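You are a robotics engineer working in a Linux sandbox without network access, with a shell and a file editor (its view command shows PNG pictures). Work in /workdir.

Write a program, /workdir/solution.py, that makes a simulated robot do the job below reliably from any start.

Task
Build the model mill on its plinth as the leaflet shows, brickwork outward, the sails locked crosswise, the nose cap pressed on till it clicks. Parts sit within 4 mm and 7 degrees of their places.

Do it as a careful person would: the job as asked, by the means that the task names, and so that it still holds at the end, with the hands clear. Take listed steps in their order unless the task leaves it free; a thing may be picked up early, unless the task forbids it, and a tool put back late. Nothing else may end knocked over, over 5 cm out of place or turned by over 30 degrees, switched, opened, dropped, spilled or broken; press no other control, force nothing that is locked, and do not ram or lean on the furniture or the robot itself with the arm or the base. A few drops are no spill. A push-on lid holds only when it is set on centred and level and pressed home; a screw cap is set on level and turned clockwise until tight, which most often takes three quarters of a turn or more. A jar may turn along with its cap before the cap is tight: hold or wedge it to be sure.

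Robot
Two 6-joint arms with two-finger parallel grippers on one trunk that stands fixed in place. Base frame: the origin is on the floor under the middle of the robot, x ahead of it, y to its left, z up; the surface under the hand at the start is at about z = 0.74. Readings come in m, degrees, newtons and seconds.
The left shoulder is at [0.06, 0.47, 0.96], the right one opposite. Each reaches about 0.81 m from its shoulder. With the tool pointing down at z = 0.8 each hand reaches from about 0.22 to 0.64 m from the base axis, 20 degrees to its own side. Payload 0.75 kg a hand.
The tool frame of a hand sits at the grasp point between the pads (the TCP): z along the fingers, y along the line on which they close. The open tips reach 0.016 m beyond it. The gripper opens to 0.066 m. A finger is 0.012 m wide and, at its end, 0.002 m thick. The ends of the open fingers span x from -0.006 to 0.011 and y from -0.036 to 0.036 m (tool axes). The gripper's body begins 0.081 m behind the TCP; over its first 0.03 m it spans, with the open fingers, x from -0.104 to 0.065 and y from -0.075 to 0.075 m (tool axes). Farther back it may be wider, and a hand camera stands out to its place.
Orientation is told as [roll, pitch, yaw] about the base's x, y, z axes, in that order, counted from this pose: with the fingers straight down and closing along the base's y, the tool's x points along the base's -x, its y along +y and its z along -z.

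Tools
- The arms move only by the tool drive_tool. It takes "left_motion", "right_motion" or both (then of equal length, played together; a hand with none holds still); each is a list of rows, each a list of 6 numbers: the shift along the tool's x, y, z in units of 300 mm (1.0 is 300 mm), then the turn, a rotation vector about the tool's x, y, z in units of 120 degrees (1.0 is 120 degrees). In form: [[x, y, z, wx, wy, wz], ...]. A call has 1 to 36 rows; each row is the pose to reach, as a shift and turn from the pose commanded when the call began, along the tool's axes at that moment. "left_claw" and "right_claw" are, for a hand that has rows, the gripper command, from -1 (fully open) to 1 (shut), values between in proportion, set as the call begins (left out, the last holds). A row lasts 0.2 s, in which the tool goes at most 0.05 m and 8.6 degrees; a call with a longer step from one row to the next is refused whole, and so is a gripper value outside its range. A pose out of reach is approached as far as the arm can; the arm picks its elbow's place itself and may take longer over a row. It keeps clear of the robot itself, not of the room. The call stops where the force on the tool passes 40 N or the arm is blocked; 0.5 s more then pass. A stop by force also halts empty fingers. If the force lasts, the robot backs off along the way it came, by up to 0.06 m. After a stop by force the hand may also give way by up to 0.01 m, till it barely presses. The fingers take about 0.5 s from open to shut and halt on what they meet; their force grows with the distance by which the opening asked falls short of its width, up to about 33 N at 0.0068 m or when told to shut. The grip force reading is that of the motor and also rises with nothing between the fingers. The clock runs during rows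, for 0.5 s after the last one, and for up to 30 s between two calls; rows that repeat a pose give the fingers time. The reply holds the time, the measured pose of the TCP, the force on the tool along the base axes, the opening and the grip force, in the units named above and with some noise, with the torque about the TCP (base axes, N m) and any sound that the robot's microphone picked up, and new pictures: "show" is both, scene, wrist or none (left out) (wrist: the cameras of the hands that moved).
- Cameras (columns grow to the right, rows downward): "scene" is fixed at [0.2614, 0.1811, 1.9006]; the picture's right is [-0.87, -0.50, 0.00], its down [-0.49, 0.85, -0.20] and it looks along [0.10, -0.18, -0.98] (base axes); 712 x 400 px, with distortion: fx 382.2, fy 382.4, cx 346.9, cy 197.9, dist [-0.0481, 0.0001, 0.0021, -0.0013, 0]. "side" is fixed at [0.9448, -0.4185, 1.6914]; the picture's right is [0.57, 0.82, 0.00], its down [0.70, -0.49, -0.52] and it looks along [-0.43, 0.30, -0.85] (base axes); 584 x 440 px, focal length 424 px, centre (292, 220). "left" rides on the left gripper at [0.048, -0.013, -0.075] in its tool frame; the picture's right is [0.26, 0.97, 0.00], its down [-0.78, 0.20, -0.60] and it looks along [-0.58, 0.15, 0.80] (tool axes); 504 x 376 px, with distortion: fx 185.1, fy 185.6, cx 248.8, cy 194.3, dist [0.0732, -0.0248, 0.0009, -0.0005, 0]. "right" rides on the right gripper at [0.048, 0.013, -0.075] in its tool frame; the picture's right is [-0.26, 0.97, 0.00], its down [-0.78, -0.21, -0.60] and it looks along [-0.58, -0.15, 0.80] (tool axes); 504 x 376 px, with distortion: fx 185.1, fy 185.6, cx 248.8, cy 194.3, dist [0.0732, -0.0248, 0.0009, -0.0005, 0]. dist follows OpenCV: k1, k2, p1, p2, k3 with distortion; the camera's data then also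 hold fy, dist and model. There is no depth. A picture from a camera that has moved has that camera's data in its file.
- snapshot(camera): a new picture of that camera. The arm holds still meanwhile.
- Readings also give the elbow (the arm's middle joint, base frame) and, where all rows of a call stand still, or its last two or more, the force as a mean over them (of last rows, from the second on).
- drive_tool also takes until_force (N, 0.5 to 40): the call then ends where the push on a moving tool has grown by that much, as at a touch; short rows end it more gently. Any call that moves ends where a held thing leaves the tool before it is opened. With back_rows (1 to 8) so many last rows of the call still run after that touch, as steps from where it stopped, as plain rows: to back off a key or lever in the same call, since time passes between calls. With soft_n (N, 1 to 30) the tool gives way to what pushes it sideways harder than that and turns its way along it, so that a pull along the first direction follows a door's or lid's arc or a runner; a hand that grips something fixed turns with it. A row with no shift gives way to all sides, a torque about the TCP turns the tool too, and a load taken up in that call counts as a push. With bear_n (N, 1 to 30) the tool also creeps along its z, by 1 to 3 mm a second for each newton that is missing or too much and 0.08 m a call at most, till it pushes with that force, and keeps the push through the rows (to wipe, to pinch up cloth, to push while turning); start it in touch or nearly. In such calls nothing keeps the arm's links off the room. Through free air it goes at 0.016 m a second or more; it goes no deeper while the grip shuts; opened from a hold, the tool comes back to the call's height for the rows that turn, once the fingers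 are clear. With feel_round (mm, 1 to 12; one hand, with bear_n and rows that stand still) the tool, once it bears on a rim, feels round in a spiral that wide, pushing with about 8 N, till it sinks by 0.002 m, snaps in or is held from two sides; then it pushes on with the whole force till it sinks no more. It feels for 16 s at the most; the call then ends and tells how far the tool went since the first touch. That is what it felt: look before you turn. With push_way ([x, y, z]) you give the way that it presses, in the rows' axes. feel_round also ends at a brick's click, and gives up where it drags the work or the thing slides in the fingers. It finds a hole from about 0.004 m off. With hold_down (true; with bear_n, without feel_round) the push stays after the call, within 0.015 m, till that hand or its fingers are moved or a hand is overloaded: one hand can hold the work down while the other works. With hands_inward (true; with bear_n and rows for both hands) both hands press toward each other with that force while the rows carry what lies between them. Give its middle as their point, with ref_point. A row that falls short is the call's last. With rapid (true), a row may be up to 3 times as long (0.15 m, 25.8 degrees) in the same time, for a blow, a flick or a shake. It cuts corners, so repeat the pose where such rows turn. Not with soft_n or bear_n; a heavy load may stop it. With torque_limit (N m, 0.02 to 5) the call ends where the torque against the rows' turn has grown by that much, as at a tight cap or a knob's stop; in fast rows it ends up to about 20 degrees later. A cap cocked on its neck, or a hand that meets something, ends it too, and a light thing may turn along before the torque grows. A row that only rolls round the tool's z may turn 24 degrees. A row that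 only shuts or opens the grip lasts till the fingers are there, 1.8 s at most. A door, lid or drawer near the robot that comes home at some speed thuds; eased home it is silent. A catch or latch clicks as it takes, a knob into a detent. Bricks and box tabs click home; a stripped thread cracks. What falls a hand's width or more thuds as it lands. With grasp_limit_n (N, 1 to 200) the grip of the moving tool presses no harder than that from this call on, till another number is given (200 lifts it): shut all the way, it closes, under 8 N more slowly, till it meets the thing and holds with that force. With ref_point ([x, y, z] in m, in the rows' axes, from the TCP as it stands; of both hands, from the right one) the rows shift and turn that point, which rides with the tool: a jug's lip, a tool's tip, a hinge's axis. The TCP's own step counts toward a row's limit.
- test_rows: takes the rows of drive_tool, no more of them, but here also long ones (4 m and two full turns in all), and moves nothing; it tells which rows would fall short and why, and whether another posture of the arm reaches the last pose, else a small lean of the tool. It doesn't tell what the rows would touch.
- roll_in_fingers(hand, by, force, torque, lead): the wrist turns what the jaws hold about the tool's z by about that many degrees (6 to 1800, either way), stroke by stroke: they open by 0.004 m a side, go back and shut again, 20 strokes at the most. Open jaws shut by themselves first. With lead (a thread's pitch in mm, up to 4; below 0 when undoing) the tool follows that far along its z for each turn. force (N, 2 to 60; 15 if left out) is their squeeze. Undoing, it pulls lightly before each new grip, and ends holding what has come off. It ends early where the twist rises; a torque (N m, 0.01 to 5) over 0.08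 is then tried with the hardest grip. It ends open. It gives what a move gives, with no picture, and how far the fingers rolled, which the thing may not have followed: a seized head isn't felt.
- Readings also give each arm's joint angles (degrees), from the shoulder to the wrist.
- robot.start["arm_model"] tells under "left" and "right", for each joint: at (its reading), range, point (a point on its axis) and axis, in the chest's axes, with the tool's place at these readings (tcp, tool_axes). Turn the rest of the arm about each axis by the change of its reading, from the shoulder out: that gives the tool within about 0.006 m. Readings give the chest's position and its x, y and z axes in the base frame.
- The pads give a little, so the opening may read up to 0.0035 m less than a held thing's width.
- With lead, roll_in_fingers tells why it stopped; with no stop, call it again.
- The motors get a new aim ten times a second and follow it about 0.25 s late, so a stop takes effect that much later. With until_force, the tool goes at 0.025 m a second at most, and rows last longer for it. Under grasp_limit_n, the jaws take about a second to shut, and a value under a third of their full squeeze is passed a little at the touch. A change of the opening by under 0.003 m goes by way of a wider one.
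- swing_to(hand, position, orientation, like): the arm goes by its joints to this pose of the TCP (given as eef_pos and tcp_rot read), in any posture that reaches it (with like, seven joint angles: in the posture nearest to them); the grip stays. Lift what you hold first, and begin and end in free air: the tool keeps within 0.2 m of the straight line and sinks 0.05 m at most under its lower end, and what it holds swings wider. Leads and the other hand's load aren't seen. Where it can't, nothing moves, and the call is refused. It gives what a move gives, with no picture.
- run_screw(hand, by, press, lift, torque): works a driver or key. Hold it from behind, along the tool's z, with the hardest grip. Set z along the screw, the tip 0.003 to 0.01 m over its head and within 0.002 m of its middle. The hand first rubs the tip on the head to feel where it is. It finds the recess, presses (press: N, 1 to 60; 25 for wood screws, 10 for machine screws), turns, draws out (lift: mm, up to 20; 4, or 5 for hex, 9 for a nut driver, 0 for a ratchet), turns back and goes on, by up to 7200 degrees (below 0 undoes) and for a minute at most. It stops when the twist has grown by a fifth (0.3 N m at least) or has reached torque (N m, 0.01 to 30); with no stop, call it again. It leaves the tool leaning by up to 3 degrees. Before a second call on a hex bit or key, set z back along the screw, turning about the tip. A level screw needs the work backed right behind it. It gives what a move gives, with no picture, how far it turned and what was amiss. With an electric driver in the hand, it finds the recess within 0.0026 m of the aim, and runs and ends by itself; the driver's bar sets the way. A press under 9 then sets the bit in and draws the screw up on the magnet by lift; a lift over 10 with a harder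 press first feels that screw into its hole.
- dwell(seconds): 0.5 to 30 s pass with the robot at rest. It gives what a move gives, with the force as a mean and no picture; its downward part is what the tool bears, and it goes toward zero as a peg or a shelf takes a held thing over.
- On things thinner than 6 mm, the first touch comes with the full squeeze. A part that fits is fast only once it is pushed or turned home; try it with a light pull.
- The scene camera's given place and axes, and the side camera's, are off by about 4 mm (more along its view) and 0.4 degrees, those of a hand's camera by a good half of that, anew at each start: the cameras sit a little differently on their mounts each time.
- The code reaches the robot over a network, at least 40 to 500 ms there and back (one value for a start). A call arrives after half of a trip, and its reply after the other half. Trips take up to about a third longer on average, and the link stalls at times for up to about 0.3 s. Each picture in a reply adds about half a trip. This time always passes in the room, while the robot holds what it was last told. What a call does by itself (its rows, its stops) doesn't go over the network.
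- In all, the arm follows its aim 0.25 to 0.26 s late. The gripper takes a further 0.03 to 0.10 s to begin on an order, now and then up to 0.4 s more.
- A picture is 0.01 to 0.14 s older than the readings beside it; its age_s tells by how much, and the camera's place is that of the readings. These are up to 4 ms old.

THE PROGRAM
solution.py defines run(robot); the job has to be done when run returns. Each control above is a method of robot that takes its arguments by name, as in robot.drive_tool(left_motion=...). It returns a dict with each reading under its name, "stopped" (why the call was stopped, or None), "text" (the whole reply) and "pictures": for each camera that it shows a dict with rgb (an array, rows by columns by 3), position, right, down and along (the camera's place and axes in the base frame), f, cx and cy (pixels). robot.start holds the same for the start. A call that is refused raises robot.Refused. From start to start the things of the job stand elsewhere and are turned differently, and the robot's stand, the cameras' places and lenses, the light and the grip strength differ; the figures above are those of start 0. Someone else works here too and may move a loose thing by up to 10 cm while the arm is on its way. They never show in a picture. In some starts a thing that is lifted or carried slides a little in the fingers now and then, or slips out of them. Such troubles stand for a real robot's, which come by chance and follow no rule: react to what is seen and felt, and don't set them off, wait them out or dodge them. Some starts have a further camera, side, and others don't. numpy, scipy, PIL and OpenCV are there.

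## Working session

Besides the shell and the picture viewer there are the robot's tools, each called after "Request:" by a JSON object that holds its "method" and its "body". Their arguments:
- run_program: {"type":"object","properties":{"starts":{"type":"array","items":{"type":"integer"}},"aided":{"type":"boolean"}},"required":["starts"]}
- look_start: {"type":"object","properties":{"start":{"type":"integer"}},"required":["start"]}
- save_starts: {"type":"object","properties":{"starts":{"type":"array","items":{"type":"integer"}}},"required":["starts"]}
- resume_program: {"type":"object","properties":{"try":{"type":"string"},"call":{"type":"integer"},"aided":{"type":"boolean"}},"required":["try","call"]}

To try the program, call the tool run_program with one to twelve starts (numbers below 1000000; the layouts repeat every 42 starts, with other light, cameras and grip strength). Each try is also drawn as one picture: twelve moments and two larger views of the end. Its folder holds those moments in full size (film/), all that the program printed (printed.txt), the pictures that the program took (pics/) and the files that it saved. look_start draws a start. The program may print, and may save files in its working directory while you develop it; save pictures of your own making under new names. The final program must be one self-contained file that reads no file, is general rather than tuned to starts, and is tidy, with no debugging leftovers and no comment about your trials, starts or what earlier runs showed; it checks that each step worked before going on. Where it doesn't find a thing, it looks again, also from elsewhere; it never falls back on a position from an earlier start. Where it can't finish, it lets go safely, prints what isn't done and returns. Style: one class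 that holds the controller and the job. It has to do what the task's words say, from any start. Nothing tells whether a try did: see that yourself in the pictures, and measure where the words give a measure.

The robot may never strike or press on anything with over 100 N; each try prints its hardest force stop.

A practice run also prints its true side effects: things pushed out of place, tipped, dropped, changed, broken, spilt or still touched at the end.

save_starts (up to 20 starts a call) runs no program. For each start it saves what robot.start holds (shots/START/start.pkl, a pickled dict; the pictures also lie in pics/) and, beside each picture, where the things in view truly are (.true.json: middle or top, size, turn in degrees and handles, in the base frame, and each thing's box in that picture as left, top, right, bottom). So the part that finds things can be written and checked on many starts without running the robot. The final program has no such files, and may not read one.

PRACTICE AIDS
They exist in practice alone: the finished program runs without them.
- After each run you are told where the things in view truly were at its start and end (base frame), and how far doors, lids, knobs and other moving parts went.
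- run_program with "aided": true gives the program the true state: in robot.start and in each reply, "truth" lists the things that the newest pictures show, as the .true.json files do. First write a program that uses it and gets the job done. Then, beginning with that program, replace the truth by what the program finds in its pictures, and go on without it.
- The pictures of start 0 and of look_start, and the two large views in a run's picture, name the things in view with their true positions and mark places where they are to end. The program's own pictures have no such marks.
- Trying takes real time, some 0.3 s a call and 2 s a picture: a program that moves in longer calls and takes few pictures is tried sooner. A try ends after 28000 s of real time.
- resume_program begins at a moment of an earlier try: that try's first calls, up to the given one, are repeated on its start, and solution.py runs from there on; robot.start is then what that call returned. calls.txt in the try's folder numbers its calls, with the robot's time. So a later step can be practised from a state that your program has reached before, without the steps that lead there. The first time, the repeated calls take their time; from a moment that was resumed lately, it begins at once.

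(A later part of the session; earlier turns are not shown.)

```bash
cd /workdir; cat src/c_pictures.py src/d_arm.py
```

```text
# ---------------------------------------------------------------- pictures

DIRECTIONS = 8
CONTRAST = np.array([[0.33, 0.34, 0.33], [0.8, -0.8, 0], [0.4, 0.4, -0.8]], np.float32)
TONES = np.array([[1 / 3, 1 / 3, 1 / 3], [1, -1, 0], [0.5, 0.5, -1]], np.float32)
SOFTNESS = np.array([0.2, 0.07, 0.07], np.float32)


def camera_pose(picture):
    return frames_of(np.array(picture["position"], float), np.array(picture["down"]), np.array(picture["along"], float))


def view_of(picture, mat_colour):
    """A picture with its lens, and room for what is worked out from it."""
    rgb = np.asarray(picture["rgb"], np.uint8)
    return Record(rgb=rgb, size=np.array(rgb.shape[1::-1]), distances=None, tints={},
                  mat_colour=mat_colour, focal=(picture["f"], picture.get("fy", picture["f"])),
                  centre=(picture["cx"], picture["cy"]), distortion=picture.get("dist", [0] * 5))


def project(view, points):
    """Pixels of points given in the camera's axes; those out of sight land far outside."""
    x, y = points[..., 0], points[..., 1]
    depth = np.maximum(points[..., 2], 0.2 * np.sqrt(x * x + y * y) + 1e-9)
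    x, y = x / depth, y / depth
    k1, k2, p1, p2, _ = view.distortion
    square = np.minimum(x * x + y * y, 3.2)
    gain = 1 + square * (k1 + k2 * square) + 2 * (p1 * y + p2 * x)
    pixels = np.empty(points.shape[:-1] + (2,), points.dtype)
    pixels[..., 0] = (x * gain + p2 * square) * view.focal[0] + view.centre[0]
    pixels[..., 1] = (y * gain + p1 * square) * view.focal[1] + view.centre[1]
    return pixels


def in_picture(view, pixels, border=3):
    return ((pixels > border) & (pixels < view.size - 1 - border)).all(-1)


def sample(image, pixels, method=cv2.INTER_LINEAR):
    grid = pixels.reshape(len(pixels), -1, 2).astype(np.float32)
    values = cv2.remap(image, grid, None, method, borderMode=cv2.BORDER_REPLICATE)
    return values.reshape(pixels.shape[:-1] + image.shape[2:])


def tint_of(view, colours):
    """How well (0 to 1) each pixel matches one of the named colours."""
    for name in set(colours) - set(view.tints):
        logs = np.log((np.arange(256)[:, None] + 8) / (view.mat_colour + 8)).astype(np.float32)
        tones = cv2.transform(cv2.LUT(view.rgb, logs[None]), TONES / SOFTNESS[:, None])
        low, high = np.array(COLOURS[name], np.float32).T / SOFTNESS
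        view.tints[name] = np.uint8(255 * np.exp(np.square(tones - np.clip(tones, low, high)) @ np.full(3, -0.5, np.float32)))
    return np.maximum.reduce([view.tints[name] for name in colours]) if colours else None


def in_sight(view, points, blockers):
    """Which points, in the camera's axes, are in the picture and behind neither a thing nor an arm."""
    seen = in_picture(view, project(view, points)) & (points[:, 2] > 0.01)
    blockers = [*view.fingers, *blockers]
    balls = np.array([*((*carry(at, other.centre), other.radius) for other, at in blockers), *view.arms])
    along = unit(points) @ balls[:, :3].T
    nearest = np.clip(along, 0, np.linalg.norm(points, axis=1, keepdims=True))
    crossed = np.sum(balls[:, :3] ** 2, 1) + nearest * (nearest - 2 * along) < balls[:, 3] ** 2
    seen &= ~crossed[:, len(blockers):].any(1)
    for (other, at), near in zip(blockers, crossed.T):
        doubt = seen & near
        if doubt.any():
            seen[doubt] = ~hides(other, at, np.zeros(3), points[doubt])
    return seen


def visible_edges(view, model, frame, blockers=(), most=200):
    """Points on the model's edges that the camera sees; poses are in the camera's axes."""
    sight = unit(inverse(frame)[:3, 3] - model.points)
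    first, second = np.sum(model.first * sight, 1), np.sum(model.second * sight, 1)
    outline = (first > 0) != (second > 0)
    facing = np.minimum(first, second)
    chosen = np.nonzero(outline | (model.kind == SHARP) & (facing > 0.1) | (model.kind == DRAWN) & (facing > 0.25))[0]
    points = carry(frame, model.points[chosen])
    pixels = project(view, points)
    stride = project(view, points + model.along[chosen] @ frame[:3, :3].T * model.step[chosen, None]) - pixels
    lengths = np.linalg.norm(stride, axis=1) * in_picture(view, pixels)
    gap = max(2.0, lengths.sum() / most)
    few = np.nonzero(np.diff(np.floor(np.r_[0, np.cumsum(lengths)] / gap)))[0]
    few = few[in_sight(view, points[few], [(model, frame), *blockers])]
    chosen, points, pixels = chosen[few], points[few], pixels[few]
    normals = unit(stride[few])[:, ::-1] * [1, -1]
    outward = (model.first[chosen] + model.second[chosen]) @ frame[:3, :3].T
    normals[np.sum((project(view, points + outward * 1e-4) - pixels) * normals, 1) < 0] *= -1
    crease = ~outline[chosen] & (model.kind[chosen] == SHARP)
    return Record(points=model.points[chosen], pixels=pixels, normals=normals, outline=outline[chosen], crease=crease,
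                  weight=np.where(crease, 0.4, 1), length=np.maximum(lengths[few], gap).sum())


def edge_rates(view, edges, frame):
    """Pixels by which each edge point moves along its normal for a twist of the model."""
    points = carry(frame, edges.points)
    pixels = project(view, points)
    slope = np.stack([np.sum((project(view, points + axis * 1e-6) - pixels) * edges.normals, 1) * 1e6
                      for axis in frame[:3, :3].T], 1)
    return np.c_[slope, np.cross(edges.points, slope)]


def find_edges(view, edges, reach, tint=None):
    """The three best steps in colour along each edge point's normal: offsets (pixels) and qualities."""
    offsets = np.arange(-2 * reach - 3, 2 * reach + 4) / 2
    across = edges.pixels[:, None] + offsets[:, None] * edges.normals[:, None]
    along = edges.normals[:, None, ::-1] * [1, -1]
    profile = np.mean([sample(view.rgb, across + along * side, cv2.INTER_CUBIC) for side in (-1, 0, 1)], 0) @ CONTRAST.T
    steps = np.linalg.norm(profile[:, 3:] + profile[:, 2:-1] - profile[:, 1:-2] - profile[:, :-3], axis=2) / 2
    before, here, after = steps[:, :-2], steps[:, 1:-1], steps[:, 2:]
    peak = (here > before) & (here >= after) & (here > 1.6)
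    where = offsets[2:-3] + 0.25 + 0.25 * (before - after) / np.minimum(before - 2 * here + after, -1e-6) * peak
    strength = here / (profile[:, 2:-3, 0] + 25)
    quality = peak * strength ** 2 / (strength ** 2 + np.where(edges.crease, 0.035, 0.06)[:, None] ** 2)
    if tint is not None:
        inside = sample(tint, edges.pixels[:, None] + (where[..., None] - 1.6) * edges.normals[:, None])
        quality = quality * np.where((edges.outline | edges.crease)[:, None], 0.12 + 0.88 * inside / 255, 1)
    best = np.argsort(-quality * np.exp(-0.5 * (where / reach) ** 2), axis=1)[:, :3]
    return np.take_along_axis(where, best, 1), np.take_along_axis(quality, best, 1)


def edge_distances(view):
    """For each direction and pixel, the distance in quarter pixels to the nearest edge that faces that way."""
    if view.distances is None:
        smooth = cv2.GaussianBlur(view.rgb @ CONTRAST.T, (0, 0), 0.6)
        dx, dy = (cv2.Scharr(smooth, -1, *order, scale=1 / 32) for order in ((1, 0), (0, 1)))
        xx, yy, xy = (dx * dx).sum(2), (dy * dy).sum(2), (dx * dy).sum(2)
        angle = 0.5 * np.arctan2(2 * xy, xx - yy)
        size = np.sqrt(xx + yy)
        thin = cv2.Canny(*[(20 * size * part(angle)).astype(np.int16) for part in (np.cos, np.sin)], 25, 40, L2gradient=True)
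        edge = (thin > 0) & (size > 0.024 * (smooth[..., 0] + 25))
        turns = angle * DIRECTIONS / np.pi
        facing = [np.abs((turns - k + DIRECTIONS / 2) % DIRECTIONS - DIRECTIONS / 2) < 0.95 for k in range(DIRECTIONS)]
        distances = [cv2.distanceTransform(np.uint8(~(edge & way)), cv2.DIST_L2, 3) for way in facing]
        view.distances = np.uint8(np.minimum(distances, 60) * 4)
    return view.distances


def look_up(view, maps, pixels, *layer):
    column, row = (np.minimum(np.maximum(pixels[..., k] + 0.5, 0), view.rgb.shape[1 - k] - 1).astype(np.int32) for k in (0, 1))
    return maps[(*layer, row, column)]


def edge_support(view, edges, pixels, tolerance, tint=None):
    """How well (0 to 1) the picture bears out each edge point if it lay at the given pixels."""
    direction = np.rint(np.arctan2(edges.normals[:, 1], edges.normals[:, 0]) * DIRECTIONS / np.pi).astype(int) % DIRECTIONS
    support = np.maximum(1 - look_up(view, edge_distances(view), pixels, direction) / (4.0 * tolerance), 0)
    if tint is not None:
        inside = look_up(view, tint, pixels - edges.normals * (1 + 0.25 * tolerance))
        support = support * np.where(edges.outline | edges.crease, 0.15 + 0.85 * inside / 255, 1)
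    return support


def rough_move(model, sights, edges, covariance, blur, random):
    """Samples moves of the model, ever closer to those that the pictures bear out."""
    best = np.zeros(6)
    for count, tolerance in zip((500, 200, 150, 150, 150), np.geomspace(np.clip(blur, 3, 9), 2.5, 5)):
        twists = random.multivariate_normal(best, covariance, count, check_valid="ignore")
        twists[0] = best
        moves = np.concatenate([rotation(twists[:, 3:]), twists[:, :3, None]], 2)
        scores = 0
        for (view, frame, _), seen in zip(sights, edges):
            pixels = project(view, carry(frame, carry_each(moves, seen.points)).astype(np.float32))
            scores = scores + edge_support(view, seen, pixels, tolerance, tint_of(view, model.colours)) @ seen.weight
        leaders = twists[np.argsort(-scores)[:20]]
        best, covariance = leaders[0], np.cov(leaders.T)
    return nudged(np.eye(4), best)


def align(model, sights, covariance, random):
    """Lays a model on its pictures. A sight is (view, the pose expected in the camera's axes, what may hide it).
    Gives the model's move, what the pictures tell about it, and the share of its edges that they bear out."""
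    def edges_after(move, most):
        return [visible_edges(view, model, frame @ move, blockers, most) for view, frame, blockers in sights]

    fit = Record(move=np.eye(4), information=np.zeros((6, 6)), score=0.0, length=0.0)
    edges = edges_after(fit.move, 220)
    if sum(len(seen.points) for seen in edges) < 10:
        return fit
    rates = np.vstack([edge_rates(view, seen, frame) for (view, frame, _), seen in zip(sights, edges)])
    blur = np.sqrt(np.mean(np.sum(rates @ covariance * rates, 1)))
    widths = (1.6, 1.0, 0.7, 0.7)
    if blur > 1.5:
        fit.move = rough_move(model, sights, edges_after(fit.move, 130), covariance * 1.5, blur, random)
        widths = (3.0, 2.2, 2.0) + widths
    prior = np.linalg.inv(covariance)
    for width in widths:
        if blur > 1.5 and width in (3.0, 1.6):
            edges = edges_after(fit.move, 220)
        information, pull, borne, total = np.zeros((6, 6)), np.zeros(6), 0.0, 1e-9
        for (view, frame, _), seen in zip(sights, edges):
            if len(seen.points):
                seen.pixels = project(view, carry(frame @ fit.move, seen.points))
                offsets, quality = find_edges(view, seen, int(2 * width + 2), tint_of(view, model.colours))
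                shares = quality * np.exp(-0.5 * (offsets / width) ** 2)
                borne, total = borne + shares.max(1) ** 0.7 @ seen.weight, total + seen.weight.sum()
                shares *= (seen.weight * min(1, 30 / len(shares)) / (shares.sum(1) + 0.15) / 0.6 ** 2)[:, None]
                rates = edge_rates(view, seen, frame @ fit.move)
                information += rates.T * shares.sum(1) @ rates
                pull += rates.T @ np.sum(shares * offsets, 1)
        step = np.linalg.solve(prior + information, pull - prior @ twist_between(np.eye(4), fit.move))
        fit = Record(move=nudged(fit.move, step), information=information, score=borne / total,
                     length=sum(seen.length for seen in edges))
    return fit


def paint_match(model, sights):
    """How well (0 to 1) the model's painted patches show their colours."""
    matches = []
    for points, normal, colours in model.patches:
        found = []
        for view, frame, blockers in sights:
            spots = carry(frame, points * MM)
            seen = in_sight(view, spots, blockers) & (unit(spots) @ frame[:3, :3] @ normal < -0.25)
            found += list(look_up(view, tint_of(view, colours), project(view, spots[seen])) / 255)
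        matches += [min(np.mean(found) / 0.5, 1)] if len(found) > 3 else []
    return min(matches, default=1.0)
# ---------------------------------------------------------------- arms

LINKS = np.array([[0, 0, 0], [0, 0, 0], [0.05955, 0, 0.3], [0, 0, 0.3], [0, 0, 0], [0, 0, 0.1998]])
JOINT_AXES = (2, 1, 1, 2, 1, 2)
LOWEST, HIGHEST = np.array([[-150, -29, 22, -166, 17, -166], [150, 70.3, 168, 166, 120, 166]]) * DEG
FARTHEST_AIM = np.array([174, 69.8, 176, 174, 125, 174]) * DEG
PINCH = np.array([3.5, 0, 13]) * MM
POINTING_DOWN = np.diag([-1.0, 1.0, -1.0])
WIDEST, EMPTY_GAP = 66 * MM, 0.7 * MM
DROOP = np.array([0, 0.165, 0.184, 0.7, 0.35, 4]) * DEG  # for each N m of the arm's own weight
GIVE = np.array([1.1, 0.18, 0.2, 0.65, 1.2, 4]) * DEG  # for each N m of a push
PLAY = spread(0.35, 0.08)
EFFORT = np.array([0.3, 0.3, 0.2, 0.25, 0.25, 0.25])
# Balls along the arm: shares of the shoulder's, elbow's and wrist's places, and radius.
LIMBS = np.array([[0, k / 5, 1 - k / 5, 0.05] for k in (1, 2, 3, 4)] + [[0, 1, 0, 0.07], [0.3, 0.7, 0, 0.06]])


def joint_frames(shoulder, joints):
    """The frames after each joint, the last being the tool's; joints may hold many postures."""
    frame, frames = pose(shoulder), []
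    for link, axis, angle in zip(LINKS, JOINT_AXES, np.moveaxis(joints, -1, 0)):
        a, b = (axis + 1) % 3, (axis + 2) % 3
        step = np.tile(pose(link), np.shape(angle) + (1, 1))
        step[..., a, a] = step[..., b, b] = np.cos(angle)
        step[..., b, a], step[..., a, b] = np.sin(angle), -np.sin(angle)
        frame = frame @ step
        frames.append(frame)
    return frames


def joints_for(shoulder, tools):
    """Joint angles for tool poses, elbow up; not a number where they are out of reach."""
    upper, lower, bend = np.linalg.norm(LINKS[2]), LINKS[3, 2], np.arctan2(LINKS[2, 0], LINKS[2, 2])
    x, y, z = np.moveaxis(tools[..., :3, 3] - LINKS[5, 2] * tools[..., :3, 2] - shoulder, -1, 0)
    reach, slope = np.sqrt(x * x + y * y + z * z), np.arctan2(np.hypot(x, y), z)
    with np.errstate(invalid="ignore"):
        first = slope - np.arccos((upper ** 2 + reach ** 2 - lower ** 2) / (2 * upper * reach)) - bend
        second = slope + np.arccos((lower ** 2 + reach ** 2 - upper ** 2) / (2 * lower * reach))
    outward = unit(np.stack([x, y, 0 * z], -1))
    forearm = frames_of(0 * outward, np.cross(Z, outward), outward * np.sin(second)[..., None] + Z * np.cos(second)[..., None])
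    wrist = np.swapaxes(forearm[..., :3, :3], -1, -2) @ tools[..., :3, :3]
    return np.stack([np.arctan2(y, x), first, second - first, np.arctan2(wrist[..., 1, 2], wrist[..., 0, 2]),
                     np.arccos(np.clip(wrist[..., 2, 2], -1, 1)), np.arctan2(wrist[..., 2, 1], -wrist[..., 2, 0])], -1)


def posture_cost(joints):
    """Nothing for an easy posture, more toward the ends of the joints' ranges, infinite beyond them."""
    room = np.minimum(joints - LOWEST, HIGHEST - joints)
    cost = (np.maximum(1 - room / (np.array([10, 7, 20, 12, 12, 12]) * DEG), 0) ** 2).sum(-1) * 3
    return np.where((room > 0).all(-1), cost, np.inf)


def tool_rates(frames):
    """The tool's twist, in its own axes, for a turn of each joint."""
    back = inverse(frames[-1])
    return np.stack([adjoint(back @ frame)[:, 3 + axis] for frame, axis in zip(frames, JOINT_AXES)], 1)


def weight_torques(frames):
    masses = ((1, 0.79, (0.01, 0, 0.2)), (2, 0.32, (0, 0, 0.1)), (3, 0.41, (0, 0, -0.05)),
              (4, 0.12, (0, 0, 0.047)), (5, 0.6, (-0.015, 0, -0.085)))
    torques = np.zeros(6)
    for link, mass, centre in masses:
        for joint in range(link + 1):
            lever, axis = carry(frames[link], np.array(centre)) - frames[joint][:3, 3], frames[joint][:3, JOINT_AXES[joint]]
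            torques[joint] += 9.81 * mass * (lever[0] * axis[1] - lever[1] * axis[0])
    return torques


def finger_outline(side, gap=0.0):
    """Solids and marks of one finger, in the tool's axes."""
    def inner(x, z):
        return x, side * (gap / MM / 2 - 0.2 + 7.3 * (14.7 - z) / 72), z

    def slab(*corners):
        return np.array([point for x, z, thick in corners for point in (inner(x, z), (x, side * (gap / MM / 2 + thick), z))])

    blade = slab((-1.1, 15.9, 1.4), (9, 15.9, 1.4), (20.2, -41.3, 27.1), (-19.9, -54.3, 21.9), (-27.5, -58.3, 21.9), (12, -58.3, 22))
    knuckle = slab(*[(18.9 + x, z - 49.8, 25.9) for x, z, _ in circle(17.6, 0)])
    carriage = slab(*[(x, z, 32) for x in (-18.3, 19.4) for z in (-58.3, -70.3)])
    window = np.array([inner(*at) for at in ((-16.7, -55.3), (2.8, -1.8), (11, -43), (20.2, -52.9), (19.1, -55.3))])
    return [blade, knuckle, carriage], [(window, -Y * side)]


def jaws_model():
    (solids, marks), (more_solids, more_marks) = (finger_outline(side, WIDEST) for side in (1, -1))
    return fixture(solids + more_solids, marks + more_marks, pitch=0.7)


def hand_balls():
    """Balls that wrap a shut hand with some room to spare, and the way each moves as the fingers open."""
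    balls = []
    for depth, side in itertools.product((1.2, 3.8, 7, 11, 16, 22, 29, 38, 49, 62), (-1, 1)):
        radius = 0.9 + 0.16 * depth
        for x in np.linspace(radius - 1.1 - 0.34 * depth, 9 - radius + 0.26 * depth, 4 if depth < 20 else 3):
            balls.append((x, side * (0.1 * depth + radius), 16 - depth, radius + 0.8 + 0.08 * depth, side / 2 / MM))
    balls += [(0, y, -89, 33, 0) for y in (-42, -14, 14, 42)] + [(*corner, 21, 0) for corner in box(22, 124, (-97, -80))]
    balls += [(43, -10, -88, 30, 0), (43, 10, -88, 30, 0), (-90, 0, -122, 42, 0), (-55, 0, -122, 40, 0)]
    balls += [(0, 0, -125, 50, 0), (-5, 0, -165, 50, 0), (-5, 0, -200, 54, 0)]
    balls = np.array(balls) * MM
    return balls[:, :4], np.outer(balls[:, 4], [0, 1, 0, 0])


SHUT_HAND, HAND_OPENING = hand_balls()


def hand_at(tools, gap, load=np.zeros((0, 4))):
    """The balls of a hand and of what it holds, for one or many tool poses and openings."""
    balls = np.vstack([SHUT_HAND, load]) + np.multiply.outer(gap, np.vstack([HAND_OPENING, 0 * load]))
    centres = carry_each(tools, balls[..., :3])
    return np.concatenate([centres, np.broadcast_to(balls[..., 3:], centres.shape[:-1] + (1,))], -1)


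def least_gap(balls, others):
    """The least distance between each set of balls and one other set."""
    centres, points = balls[..., :3].astype(np.float32), others[:, :3].astype(np.float32)
    squares = (centres ** 2).sum(-1)[..., None] - 2 * centres @ points.T + (points ** 2).sum(-1)
    return ((np.sqrt(np.maximum(squares, 0)) - others[:, 3].astype(np.float32)).min(-1) - balls[..., 3]).min(-1)


# ---------------------------------------------------------------- grasps

STANDOFF, LIFT = 35 * MM, 30 * MM
# A part that is hard to get at is taken askew or by the very tips: the slant, and how much less deep.
MAKESHIFTS = np.array([(slant * DEG, less * MM) for slant in (0, -9, 9, -18, 18, -27, 27, -36, 36) for less in (0, 2)])
LET_FALL = 4 * MM  # a part that is laid down may be let go this far up, if the fingertips are in the way
MEETING_PLACES = np.array([(-110, y, z) for y in (-110, -40, 30) for z in (100, 160)]) * MM  # over the mat
TAIL_GRIP, TAIL_HEIGHT = np.array([53.9, 0, 35.8]) * MM, 47.5 * MM  # where the head is held against the cap's push
PASSING, LAYING = 5.0, 4.0  # costs of handing a part over, and of laying it down or taking it up again


def opening(width):
    return np.minimum(width + 13 * MM, WIDEST)


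def crowding(gaps, balls):
    """The cost of the gaps that a set of balls leaves to its surroundings."""
    costs = 2 * np.maximum(1 - gaps / (0.3 * balls[..., 3] + 3 * MM), 0) ** 2
    return np.where((gaps > -0.9 * MM).all(-1), costs.max(-1) + 0.1 * costs.sum(-1), np.inf)


def makeshift(tools, widths, slant, less):
    """Grasps with the line of closing slanted, and so much deeper that both fingers still reach."""
    tools = tools @ pose(PINCH, X * slant) @ pose(-PINCH - Z * less)
    return shifted(tools, tools[..., :3, 2] * np.expand_dims(widths, -1) * abs(np.sin(slant)) / 2)


def straddles(model, tools, widths):
    balls = np.hstack([hand_at(tools @ place(z=-back), widths) for back in (-1, 15)])
    return gaps_to(model, np.eye(4), balls.reshape(-1, 4), 5 * MM).reshape(len(tools), -1).min(1)


def grasps_of(model):
    """The ways to hold a part: the tool's poses in the part's axes, with their widths and costs."""
    if model.grasps is None:
        found = []
        for (point, line, width, cost), side in itertools.product(model.grips, (1, -1)):
            ways = rotation(np.outer(np.arange(0, 360, 15) * DEG, line)) @ (X if line[2] else Z)
            found += [(tool @ pose(-PINCH), width * MM, cost) for tool in frames_of(np.array(point) * MM, line * side, ways)]
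        tools, widths, costs = map(np.array, zip(*found))
        fine = np.minimum(straddles(model, tools, widths), straddles(model, tools, opening(widths))) > -1.3 * MM
        tools, widths, costs = tools[fine], widths[fine], costs[fine]
        rooms = np.array([straddles(model, makeshift(tools, widths, *how), opening(widths)) for how in MAKESHIFTS])
        x, _, z = carry_each(np.linalg.inv(tools), model.points).T
        bites = 17 * MM - np.where(np.abs(x - PINCH[0]) < 9 * MM, z, PINCH[2]).min(0) - MAKESHIFTS[:, 1:]
        twisting = np.where(widths < 7 * MM, bites / (5 * MM), 1)  # a deep bite askew jams a thin part in its holder
        extras = (twisting * MAKESHIFTS[:, :1] / (14 * DEG)) ** 2 + (MAKESHIFTS[:, 1:] / (1.2 * MM)) ** 2
        extras = np.where(rooms > np.minimum(rooms[0] - 0.3 * MM, MM), extras, np.inf)
        model.grasps = Record(tools=tools, widths=widths, costs=costs, extras=extras, passing=None)
    return model.grasps


def passing_costs(model, tool, width):
    """The cost of handing a part, held so, to each grasp of the other hand, for each likeness."""
    grasps = grasps_of(model)
    takers = inverse(tool) @ model.likenesses[:, None] @ grasps.tools
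    spacing = np.linalg.norm(carry_each(takers, PINCH[None])[..., 0, :] - PINCH, axis=-1) + np.abs(grasps.widths - width) / 2
    worth = (takers[..., 2, 2] < 0.4) & (spacing > 14 * MM)
    costs = np.full(worth.shape, np.inf)
    widths = np.broadcast_to(grasps.widths, worth.shape)[worth]
    gaps = least_gap(hand_at(takers[worth], widths + 6 * MM), hand_at(np.eye(4), width + 6 * MM))
    costs[worth] = np.where(gaps > 4 * MM, PASSING + 5 * np.maximum(1 - gaps / (20 * MM), 0) ** 2, np.inf)
    return costs + grasps.costs


def laying_costs(model, tools, widths, letting_go):
    """The cost of laying a part down, or taking it up, for each way it can rest, each likeness and each grasp;
    and which way is up then in the part's axes, for a part may be let go at a tilt from which it falls back."""
    def height(ups):
        return -(ups @ (model.corners - model.balance).T).min(-1)

    tools = model.likenesses[:, None] @ tools
    balls, backward = hand_at(shifted(tools, -model.balance), opening(widths)), -tools[..., :3, 2]
    tilts = np.arange(0, 71 if letting_go else 21, 10)[:, None, None, None] * DEG
    lowest, results = height(np.array(model.rests)[:, 2]).min(), []
    for rest in model.rests:
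        up, wobbly = rest[2], height(unit(circle(1, 1)) @ rest).min() < height(rest[2])
        ups = unit(up * np.cos(tilts) + unit(backward - up * (backward @ up)[..., None]) * np.sin(tilts))
        heights = height(ups)
        falls_back = np.logical_and.accumulate(np.diff(heights, axis=0) > 0)[1:] | (tilts[:-2, ..., 0] == 0)
        gaps = np.sum(balls[..., :3] * ups[..., None, :], -1) - balls[..., 3] + heights[..., None] + 2 * MM
        costs = LAYING + (heights - heights[0]) / (5 * MM) + 1 - np.sum(backward * ups, -1)
        costs += crowding(gaps + LET_FALL * letting_go, balls) + letting_go * (heights[0] / lowest - 1 + 7 * wobbly)
        costs = np.where(falls_back, costs[:-2], np.inf)
        results.append((costs.min(0), np.take_along_axis(ups, costs.argmin(0)[None, ..., None], 0)[0]))
    return map(np.array, zip(*results))
```

```bash
cd /workdir; cat src/e_estimate.py
```

```text
# ---------------------------------------------------------------- the controller and the job

SURE, DOUBTFUL = 0.5, 0.3  # shares of a thing's edges that a picture has to bear out
HOVER = 15 * MM  # how far before its first gate a part is brought
SLACKS = spread(0.05, 0.05), spread(2, 5), spread(6, 15)  # how far a thing may have strayed since it was last seen
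SLIDING = np.array([1, 0.15, 1, 0.2, 1, 0.2])  # how freely a held thing shifts along, and turns about, the tool's axes
THREADED = np.array([0.1, 0.1, 1, 0.3, 0.3, 1])  # the same for a thing on the shaft, in its own axes


class Trouble(Exception):
    """A step did not work."""


class MillBuilder:
    """Keeps one joint estimate of the arms, cameras and parts, and builds the mill step by step."""

    def __init__(self, robot):
        self.robot = robot
        self.random = np.random.default_rng(0)
        self.unknowns, self.covariance = [], np.zeros((0, 0))
        self.fingers = [fixture(*finger_outline(side)) for side in (1, -1)]
        self.cameras = [self.new_camera(name, camera_pose(picture), spread(8, 0.5))
                        for name, picture in robot.start["pictures"].items() if name not in ("left", "right")]
        self.arms = [self.new_arm("left", 1), self.new_arm("right", -1)]
        self.steps = [Record(name=name, model=model, base=base, seat=seat, holders=holders)
                      for name, model, base, seat, holders in kit()]
        self.mat, self.plinth = self.new_thing("mat", mat_model()), self.new_thing("plinth", plinth_model())
        self.leaflet, self.jaws = self.new_thing("leaflet", leaflet_model()), self.new_thing("jaws", jaws_model())
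        self.parts = [self.new_thing(step.name, step.model, step.holders) for step in self.steps]
        for step, thing in zip(self.steps, self.parts):
            thing.moves_left = 3 * (step.base != "plinth" and len(step.holders) < 4)
        self.built = {"plinth": self.plinth}
        self.room, self.failures = [], 0
        self.note(robot.start)

    # ------------------------------------------------------------ the estimate

    def unknown(self, value, deviations, **more):
        """Adds six numbers to the estimate: a vector, or the twist of a pose."""
        count = len(self.covariance)
        self.covariance = np.pad(self.covariance, (0, 6))
        self.covariance[count:, count:] = np.diag(np.square(deviations))
        self.unknowns.append(Record(value=value, rows=slice(count, count + 6), **more))
        return self.unknowns[-1]

    def new_camera(self, name, frame, deviations, holder=None):
        return self.unknown(frame, deviations, name=name, holder=holder, mat_colour=np.array([84.0, 90.0, 92.0]))

    def new_thing(self, name, model, holders=()):
        return self.unknown(np.eye(4), spread(0, 0), name=name, model=model, holders=holders, holder=None,
                            known=False, doubts=0, false_spots=[], base=None, freedom=1)

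    def new_arm(self, name, side):
        shoulder = np.array([0.06, 0.47 * side, 0.96])
        arm = Record(name=name, side=side, shoulder=shoulder, joints=np.zeros(6), bias=np.zeros(6), load=None, width=0.0, lost_aim=True, way_back=None,
                   commanded=self.read_pose(name, self.robot.start), home=np.array([-25 * side, -27, 122, 0, 75, 0]) * DEG,
                   base=self.unknown(pose(shoulder), spread(np.array([10, 10, 6]), 0.6)),
                   offsets=self.unknown(np.zeros(6), np.array([0.7, 0.6, 0.8, 2, 1.5, 3.5]) * DEG),
                   flex=self.unknown(np.zeros(6), np.array([0, 0.1, 0.15, 0.5, 0.5, 0]) * DEG),
                   play=self.unknown(np.zeros(6), PLAY))
        arm.lens = inverse(arm.commanded) @ camera_pose(self.robot.start["pictures"][name])
        arm.camera = self.new_camera(name, arm.lens, spread(np.array([1.4, 1.4, 2.8]), 0.3), arm)
        return arm

    @staticmethod
    def read_pose(name, reply):
        turn = Rotation.from_euler("xyz", reply[f"{name}_tcp_rot"], degrees=True).as_matrix()
        return pose(reply[f"{name}_eef_pos"], turn @ POINTING_DOWN)

    def note(self, reply):
        for arm in self.arms:
            arm.gap = reply[f"{arm.name}_finger_gap"]
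            self.note_pose(arm, self.read_pose(arm.name, reply))

    def note_pose(self, arm, reading):
        """Takes a new reading; the play in the joints changes the more, the farther they have turned."""
        joints = joints_for(arm.shoulder, reading)
        keep = 0.98 * np.exp(-np.abs(joints - arm.joints).max() / (10 * DEG))
        arm.reading, arm.joints, arm.torques = reading, joints, weight_torques(joint_frames(arm.shoulder, joints))
        arm.play.value = arm.play.value * keep
        self.covariance[arm.play.rows] *= keep
        self.covariance[:, arm.play.rows] *= keep
        self.loosen(arm.play, PLAY * np.sqrt(1 - keep ** 2))
        self.loosen(arm.offsets, np.array([0.02, 0.02, 0.03, 0.06, 0.06, 0.08]) * DEG * (1 - keep))
        self.loosen(arm.base, spread(0.2, 0.01) * (1 - keep))
        self.update_tool(arm)

    def update_tool(self, arm):
        arm.error = arm.offsets.value + arm.flex.value * arm.torques
        frames = joint_frames(0, arm.joints + arm.error)
        arm.tool = nudged(arm.base.value @ frames[-1], arm.play.value)
        arm.rates = np.zeros((6, len(self.covariance)))
        arm.rates[:, arm.offsets.rows] = tool_rates(frames)
        arm.rates[:, arm.flex.rows] = tool_rates(frames) * arm.torques
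        arm.rates[:, arm.base.rows] = adjoint(inverse(frames[-1]))
        arm.rates[:, arm.play.rows] = np.eye(6)

    @staticmethod
    def where(item):
        return item.holder.tool @ item.value if item.holder else item.value

    def middle(self, thing):
        return carry(self.where(thing), thing.model.centre)

    def rates(self, item):
        """The item's twist in the room for a change of each estimated number."""
        rates = adjoint(inverse(item.value)) @ item.holder.rates if item.holder else np.zeros((6, len(self.covariance)))
        rates[:, item.rows] += np.eye(6)
        return rates

    def loosen(self, item, deviations):
        """Admits that the item may have changed by so much."""
        self.covariance[item.rows, item.rows] += np.diag(np.square(deviations))

    @staticmethod
    def straying(thing, slack):
        """Six twists by which a thing may have strayed about its middle, or slid in the fingers."""
        if thing.holder:
            return adjoint(inverse(thing.value) @ pose(PINCH)) * slack * SLIDING
        return adjoint(pose(thing.model.centre)) * slack * thing.freedom

    def sway(self, items, frame, twists):
        """Admits that the items may have moved as one, by twists in the axes of the frame."""
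        factor = np.zeros((len(self.covariance), 6))
        for item in items:
            factor[item.rows] = adjoint(inverse(item.value) @ frame) @ twists
        self.covariance += factor @ factor.T

    def with_riders(self, thing):
        return [thing] + [rider for part in self.parts if part.base is thing for rider in self.with_riders(part)]

    def unsettle(self, thing, slack):
        self.sway(self.with_riders(thing), thing.value, self.straying(thing, slack))

    def unsettle_mat(self, millimetres):
        """The mat anchors the estimate, so if it was dragged, it is the robot and the cameras that moved."""
        twists = np.diag(spread(X + Y, 0.15 * Z)) * millimetres
        self.sway([arm.base for arm in self.arms] + self.cameras, self.mat.value, twists)

    def redefine(self, thing, value, rates):
        thing.value = value
        self.covariance[thing.rows] = rates @ self.covariance
        self.covariance[:, thing.rows] = self.covariance @ rates.T

    def put(self, thing, frame, deviations):
        """Starts the estimate of a thing afresh."""
        thing.holder, thing.known, thing.doubts, thing.freedom = None, True, 0, 1
        self.redefine(thing, frame, 0 * self.rates(thing))
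        self.unsettle(thing, deviations)

    def hand_to(self, thing, arm):
        """From now on the thing goes with that hand, or with none."""
        frame, rates = self.where(thing), self.rates(thing)
        if arm:
            frame = inverse(arm.tool) @ frame
            rates -= adjoint(inverse(frame)) @ arm.rates
            arm.load = thing
        if thing.holder:
            thing.holder.load = None
        thing.holder = arm
        self.redefine(thing, frame, rates)

    def things(self):
        return [thing for thing in (self.plinth, self.mat, self.leaflet, *self.parts) if thing.known]

    def other(self, arm):
        return self.arms[arm is self.arms[0]]

    # ------------------------------------------------------------ looking

    def snapshot(self, camera):
        picture = self.robot.snapshot(camera=camera.name)["pictures"][camera.name]
        if camera.holder:
            self.note_pose(camera.holder, camera_pose(picture) @ inverse(camera.holder.lens))
        view = view_of(picture, camera.mat_colour)
        view.camera, view.pose, view.scores = camera, self.where(camera), {}
        view.reading = camera.holder and camera.holder.reading
        back = inverse(view.pose)
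        view.fingers = [(finger, back @ arm.tool @ pose(Y * side * arm.gap / 2))
                        for arm in self.arms for finger, side in zip(self.fingers, (1, -1))]
        balls = np.vstack([self.arm_balls(arm, arm.joints, arm.gap) for arm in self.arms if arm is not camera.holder])
        view.arms = np.c_[carry(back, balls[:, :3]), balls[:, 3] - 4 * MM][balls[:, 3] > 30 * MM]
        if self.mat.known:
            spots = carry(back @ self.mat.value, np.c_[self.random.uniform(-MAT_HALF, MAT_HALF, (300, 2)), np.zeros(300)])
            spots = spots[in_sight(view, spots, self.blockers(view, self.mat))]
            if len(spots) > 40:
                view.mat_colour = camera.mat_colour = np.median(look_up(view, view.rgb, project(view, spots)), 0)
        return view

    def blockers(self, view, but):
        back = inverse(view.pose)
        return [(thing.model, back @ self.where(thing)) for thing in self.things() if thing is not but]

    def sight(self, view, frame, thing):
        """The view, the pose in its camera's axes, and the things that may stand in the way."""
        frame, blockers = inverse(view.pose) @ frame, self.blockers(view, thing)
        centre = carry(frame, thing.model.centre)
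        others = np.array([carry(at, other.centre) for other, at in blockers]).reshape(-1, 3)
        aside = np.linalg.norm(others - np.outer(np.clip(others @ centre / (centre @ centre), 0, 1), centre), axis=1)
        return view, frame, [pair for pair, gap in zip(blockers, aside) if gap < pair[0].radius + 1.3 * thing.model.radius]

    def track(self, view, thing, slacks=SLACKS[:1], needed=SURE):
        """Corrects the estimate by what the picture shows of one thing, if it bears the thing out."""
        sight = self.sight(view, self.where(thing), thing)
        rates = self.rates(thing) - adjoint(inverse(sight[1])) @ self.rates(view.camera)
        sizes, eye = thing.model.high - thing.model.low, unit(inverse(sight[1])[:3, 3] - thing.model.centre)
        edge_on = sizes.min() < 0.15 * sizes.max() and abs(eye[sizes.argmin()]) < 0.3
        best = None
        for slack in slacks:
            strays = self.straying(thing, slack)
            expected = rates @ self.covariance @ rates.T + strays @ strays.T
            fit = align(thing.model, [sight], expected, self.random)
            if not best or fit.score > best.score + 0.1:
                best = Record(**vars(fit), slack=slack, expected=expected)
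            if best.score > SURE + 0.25 * (not edge_on) or best.length < 50:
                break
        if best.score > needed:
            self.unsettle(thing, best.slack * (thing is not self.mat))
            prior = np.linalg.inv(best.expected)
            gain = self.covariance @ rates.T @ prior
            change = gain @ twist_between(np.eye(4), best.move)
            self.covariance -= gain @ (best.expected - np.linalg.inv(prior + best.information)) @ gain.T
            self.covariance = (self.covariance + self.covariance.T) / 2
            for item in self.unknowns:
                item.value = (nudged if item.value.ndim == 2 else np.add)(item.value, change[item.rows])
            for arm in self.arms:
                self.update_tool(arm)
            view.pose = self.where(view.camera)
        return best

    def look(self, camera, *focus):
        return self.study(self.snapshot(camera), *focus)

    def study(self, view, *focus, most=6):
        """Tracks the things in focus, and the largest of the others."""
        def prominence(thing):
            corners = carry(inverse(view.pose) @ self.where(thing), thing.model.skin)
            return thing.model.radius * view.focal[0] * np.mean(in_picture(view, project(view, corners)) / np.linalg.norm(corners, axis=1))

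        sizes = {thing: prominence(thing) for thing in self.things() if thing not in (self.leaflet, *focus) and not thing.holder}
        others = sorted((thing for thing in sizes if sizes[thing] > 3), key=lambda thing: -sizes[thing] * (1 + 9 * (thing is self.plinth)))[:most]
        for thing in others + list(focus):
            fit = self.track(view, thing, SLACKS if thing in focus else SLACKS[:1])
            if fit.score > SURE:
                thing.doubts = 0
            elif fit.score < DOUBTFUL and fit.length > 50:
                thing.doubts += 1
            if fit.length > 30:
                view.scores[thing] = fit.score
        return view

    def study_again(self, views, *focus):
        """Goes over earlier pictures with what has become known since."""
        for view in views:
            arm = view.camera.holder
            if arm:
                reading = arm.reading
                self.note_pose(arm, view.reading)
            view.pose = self.where(view.camera)
            self.study(view, *focus, most=0 if focus else 9)
            if arm:
                self.note_pose(arm, reading)

    def calibrate_camera(self, arm):
        """Finds how the camera sits on the hand from the open fingers in its picture."""
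        view = self.snapshot(arm.camera)
        view.fingers = []
        self.put(self.jaws, np.eye(4), spread(0, 0))
        self.jaws.holder = arm
        self.unsettle(self.jaws, spread(0.15, 0.5) / SLIDING)
        return self.track(view, self.jaws, needed=DOUBTFUL).score > DOUBTFUL
```

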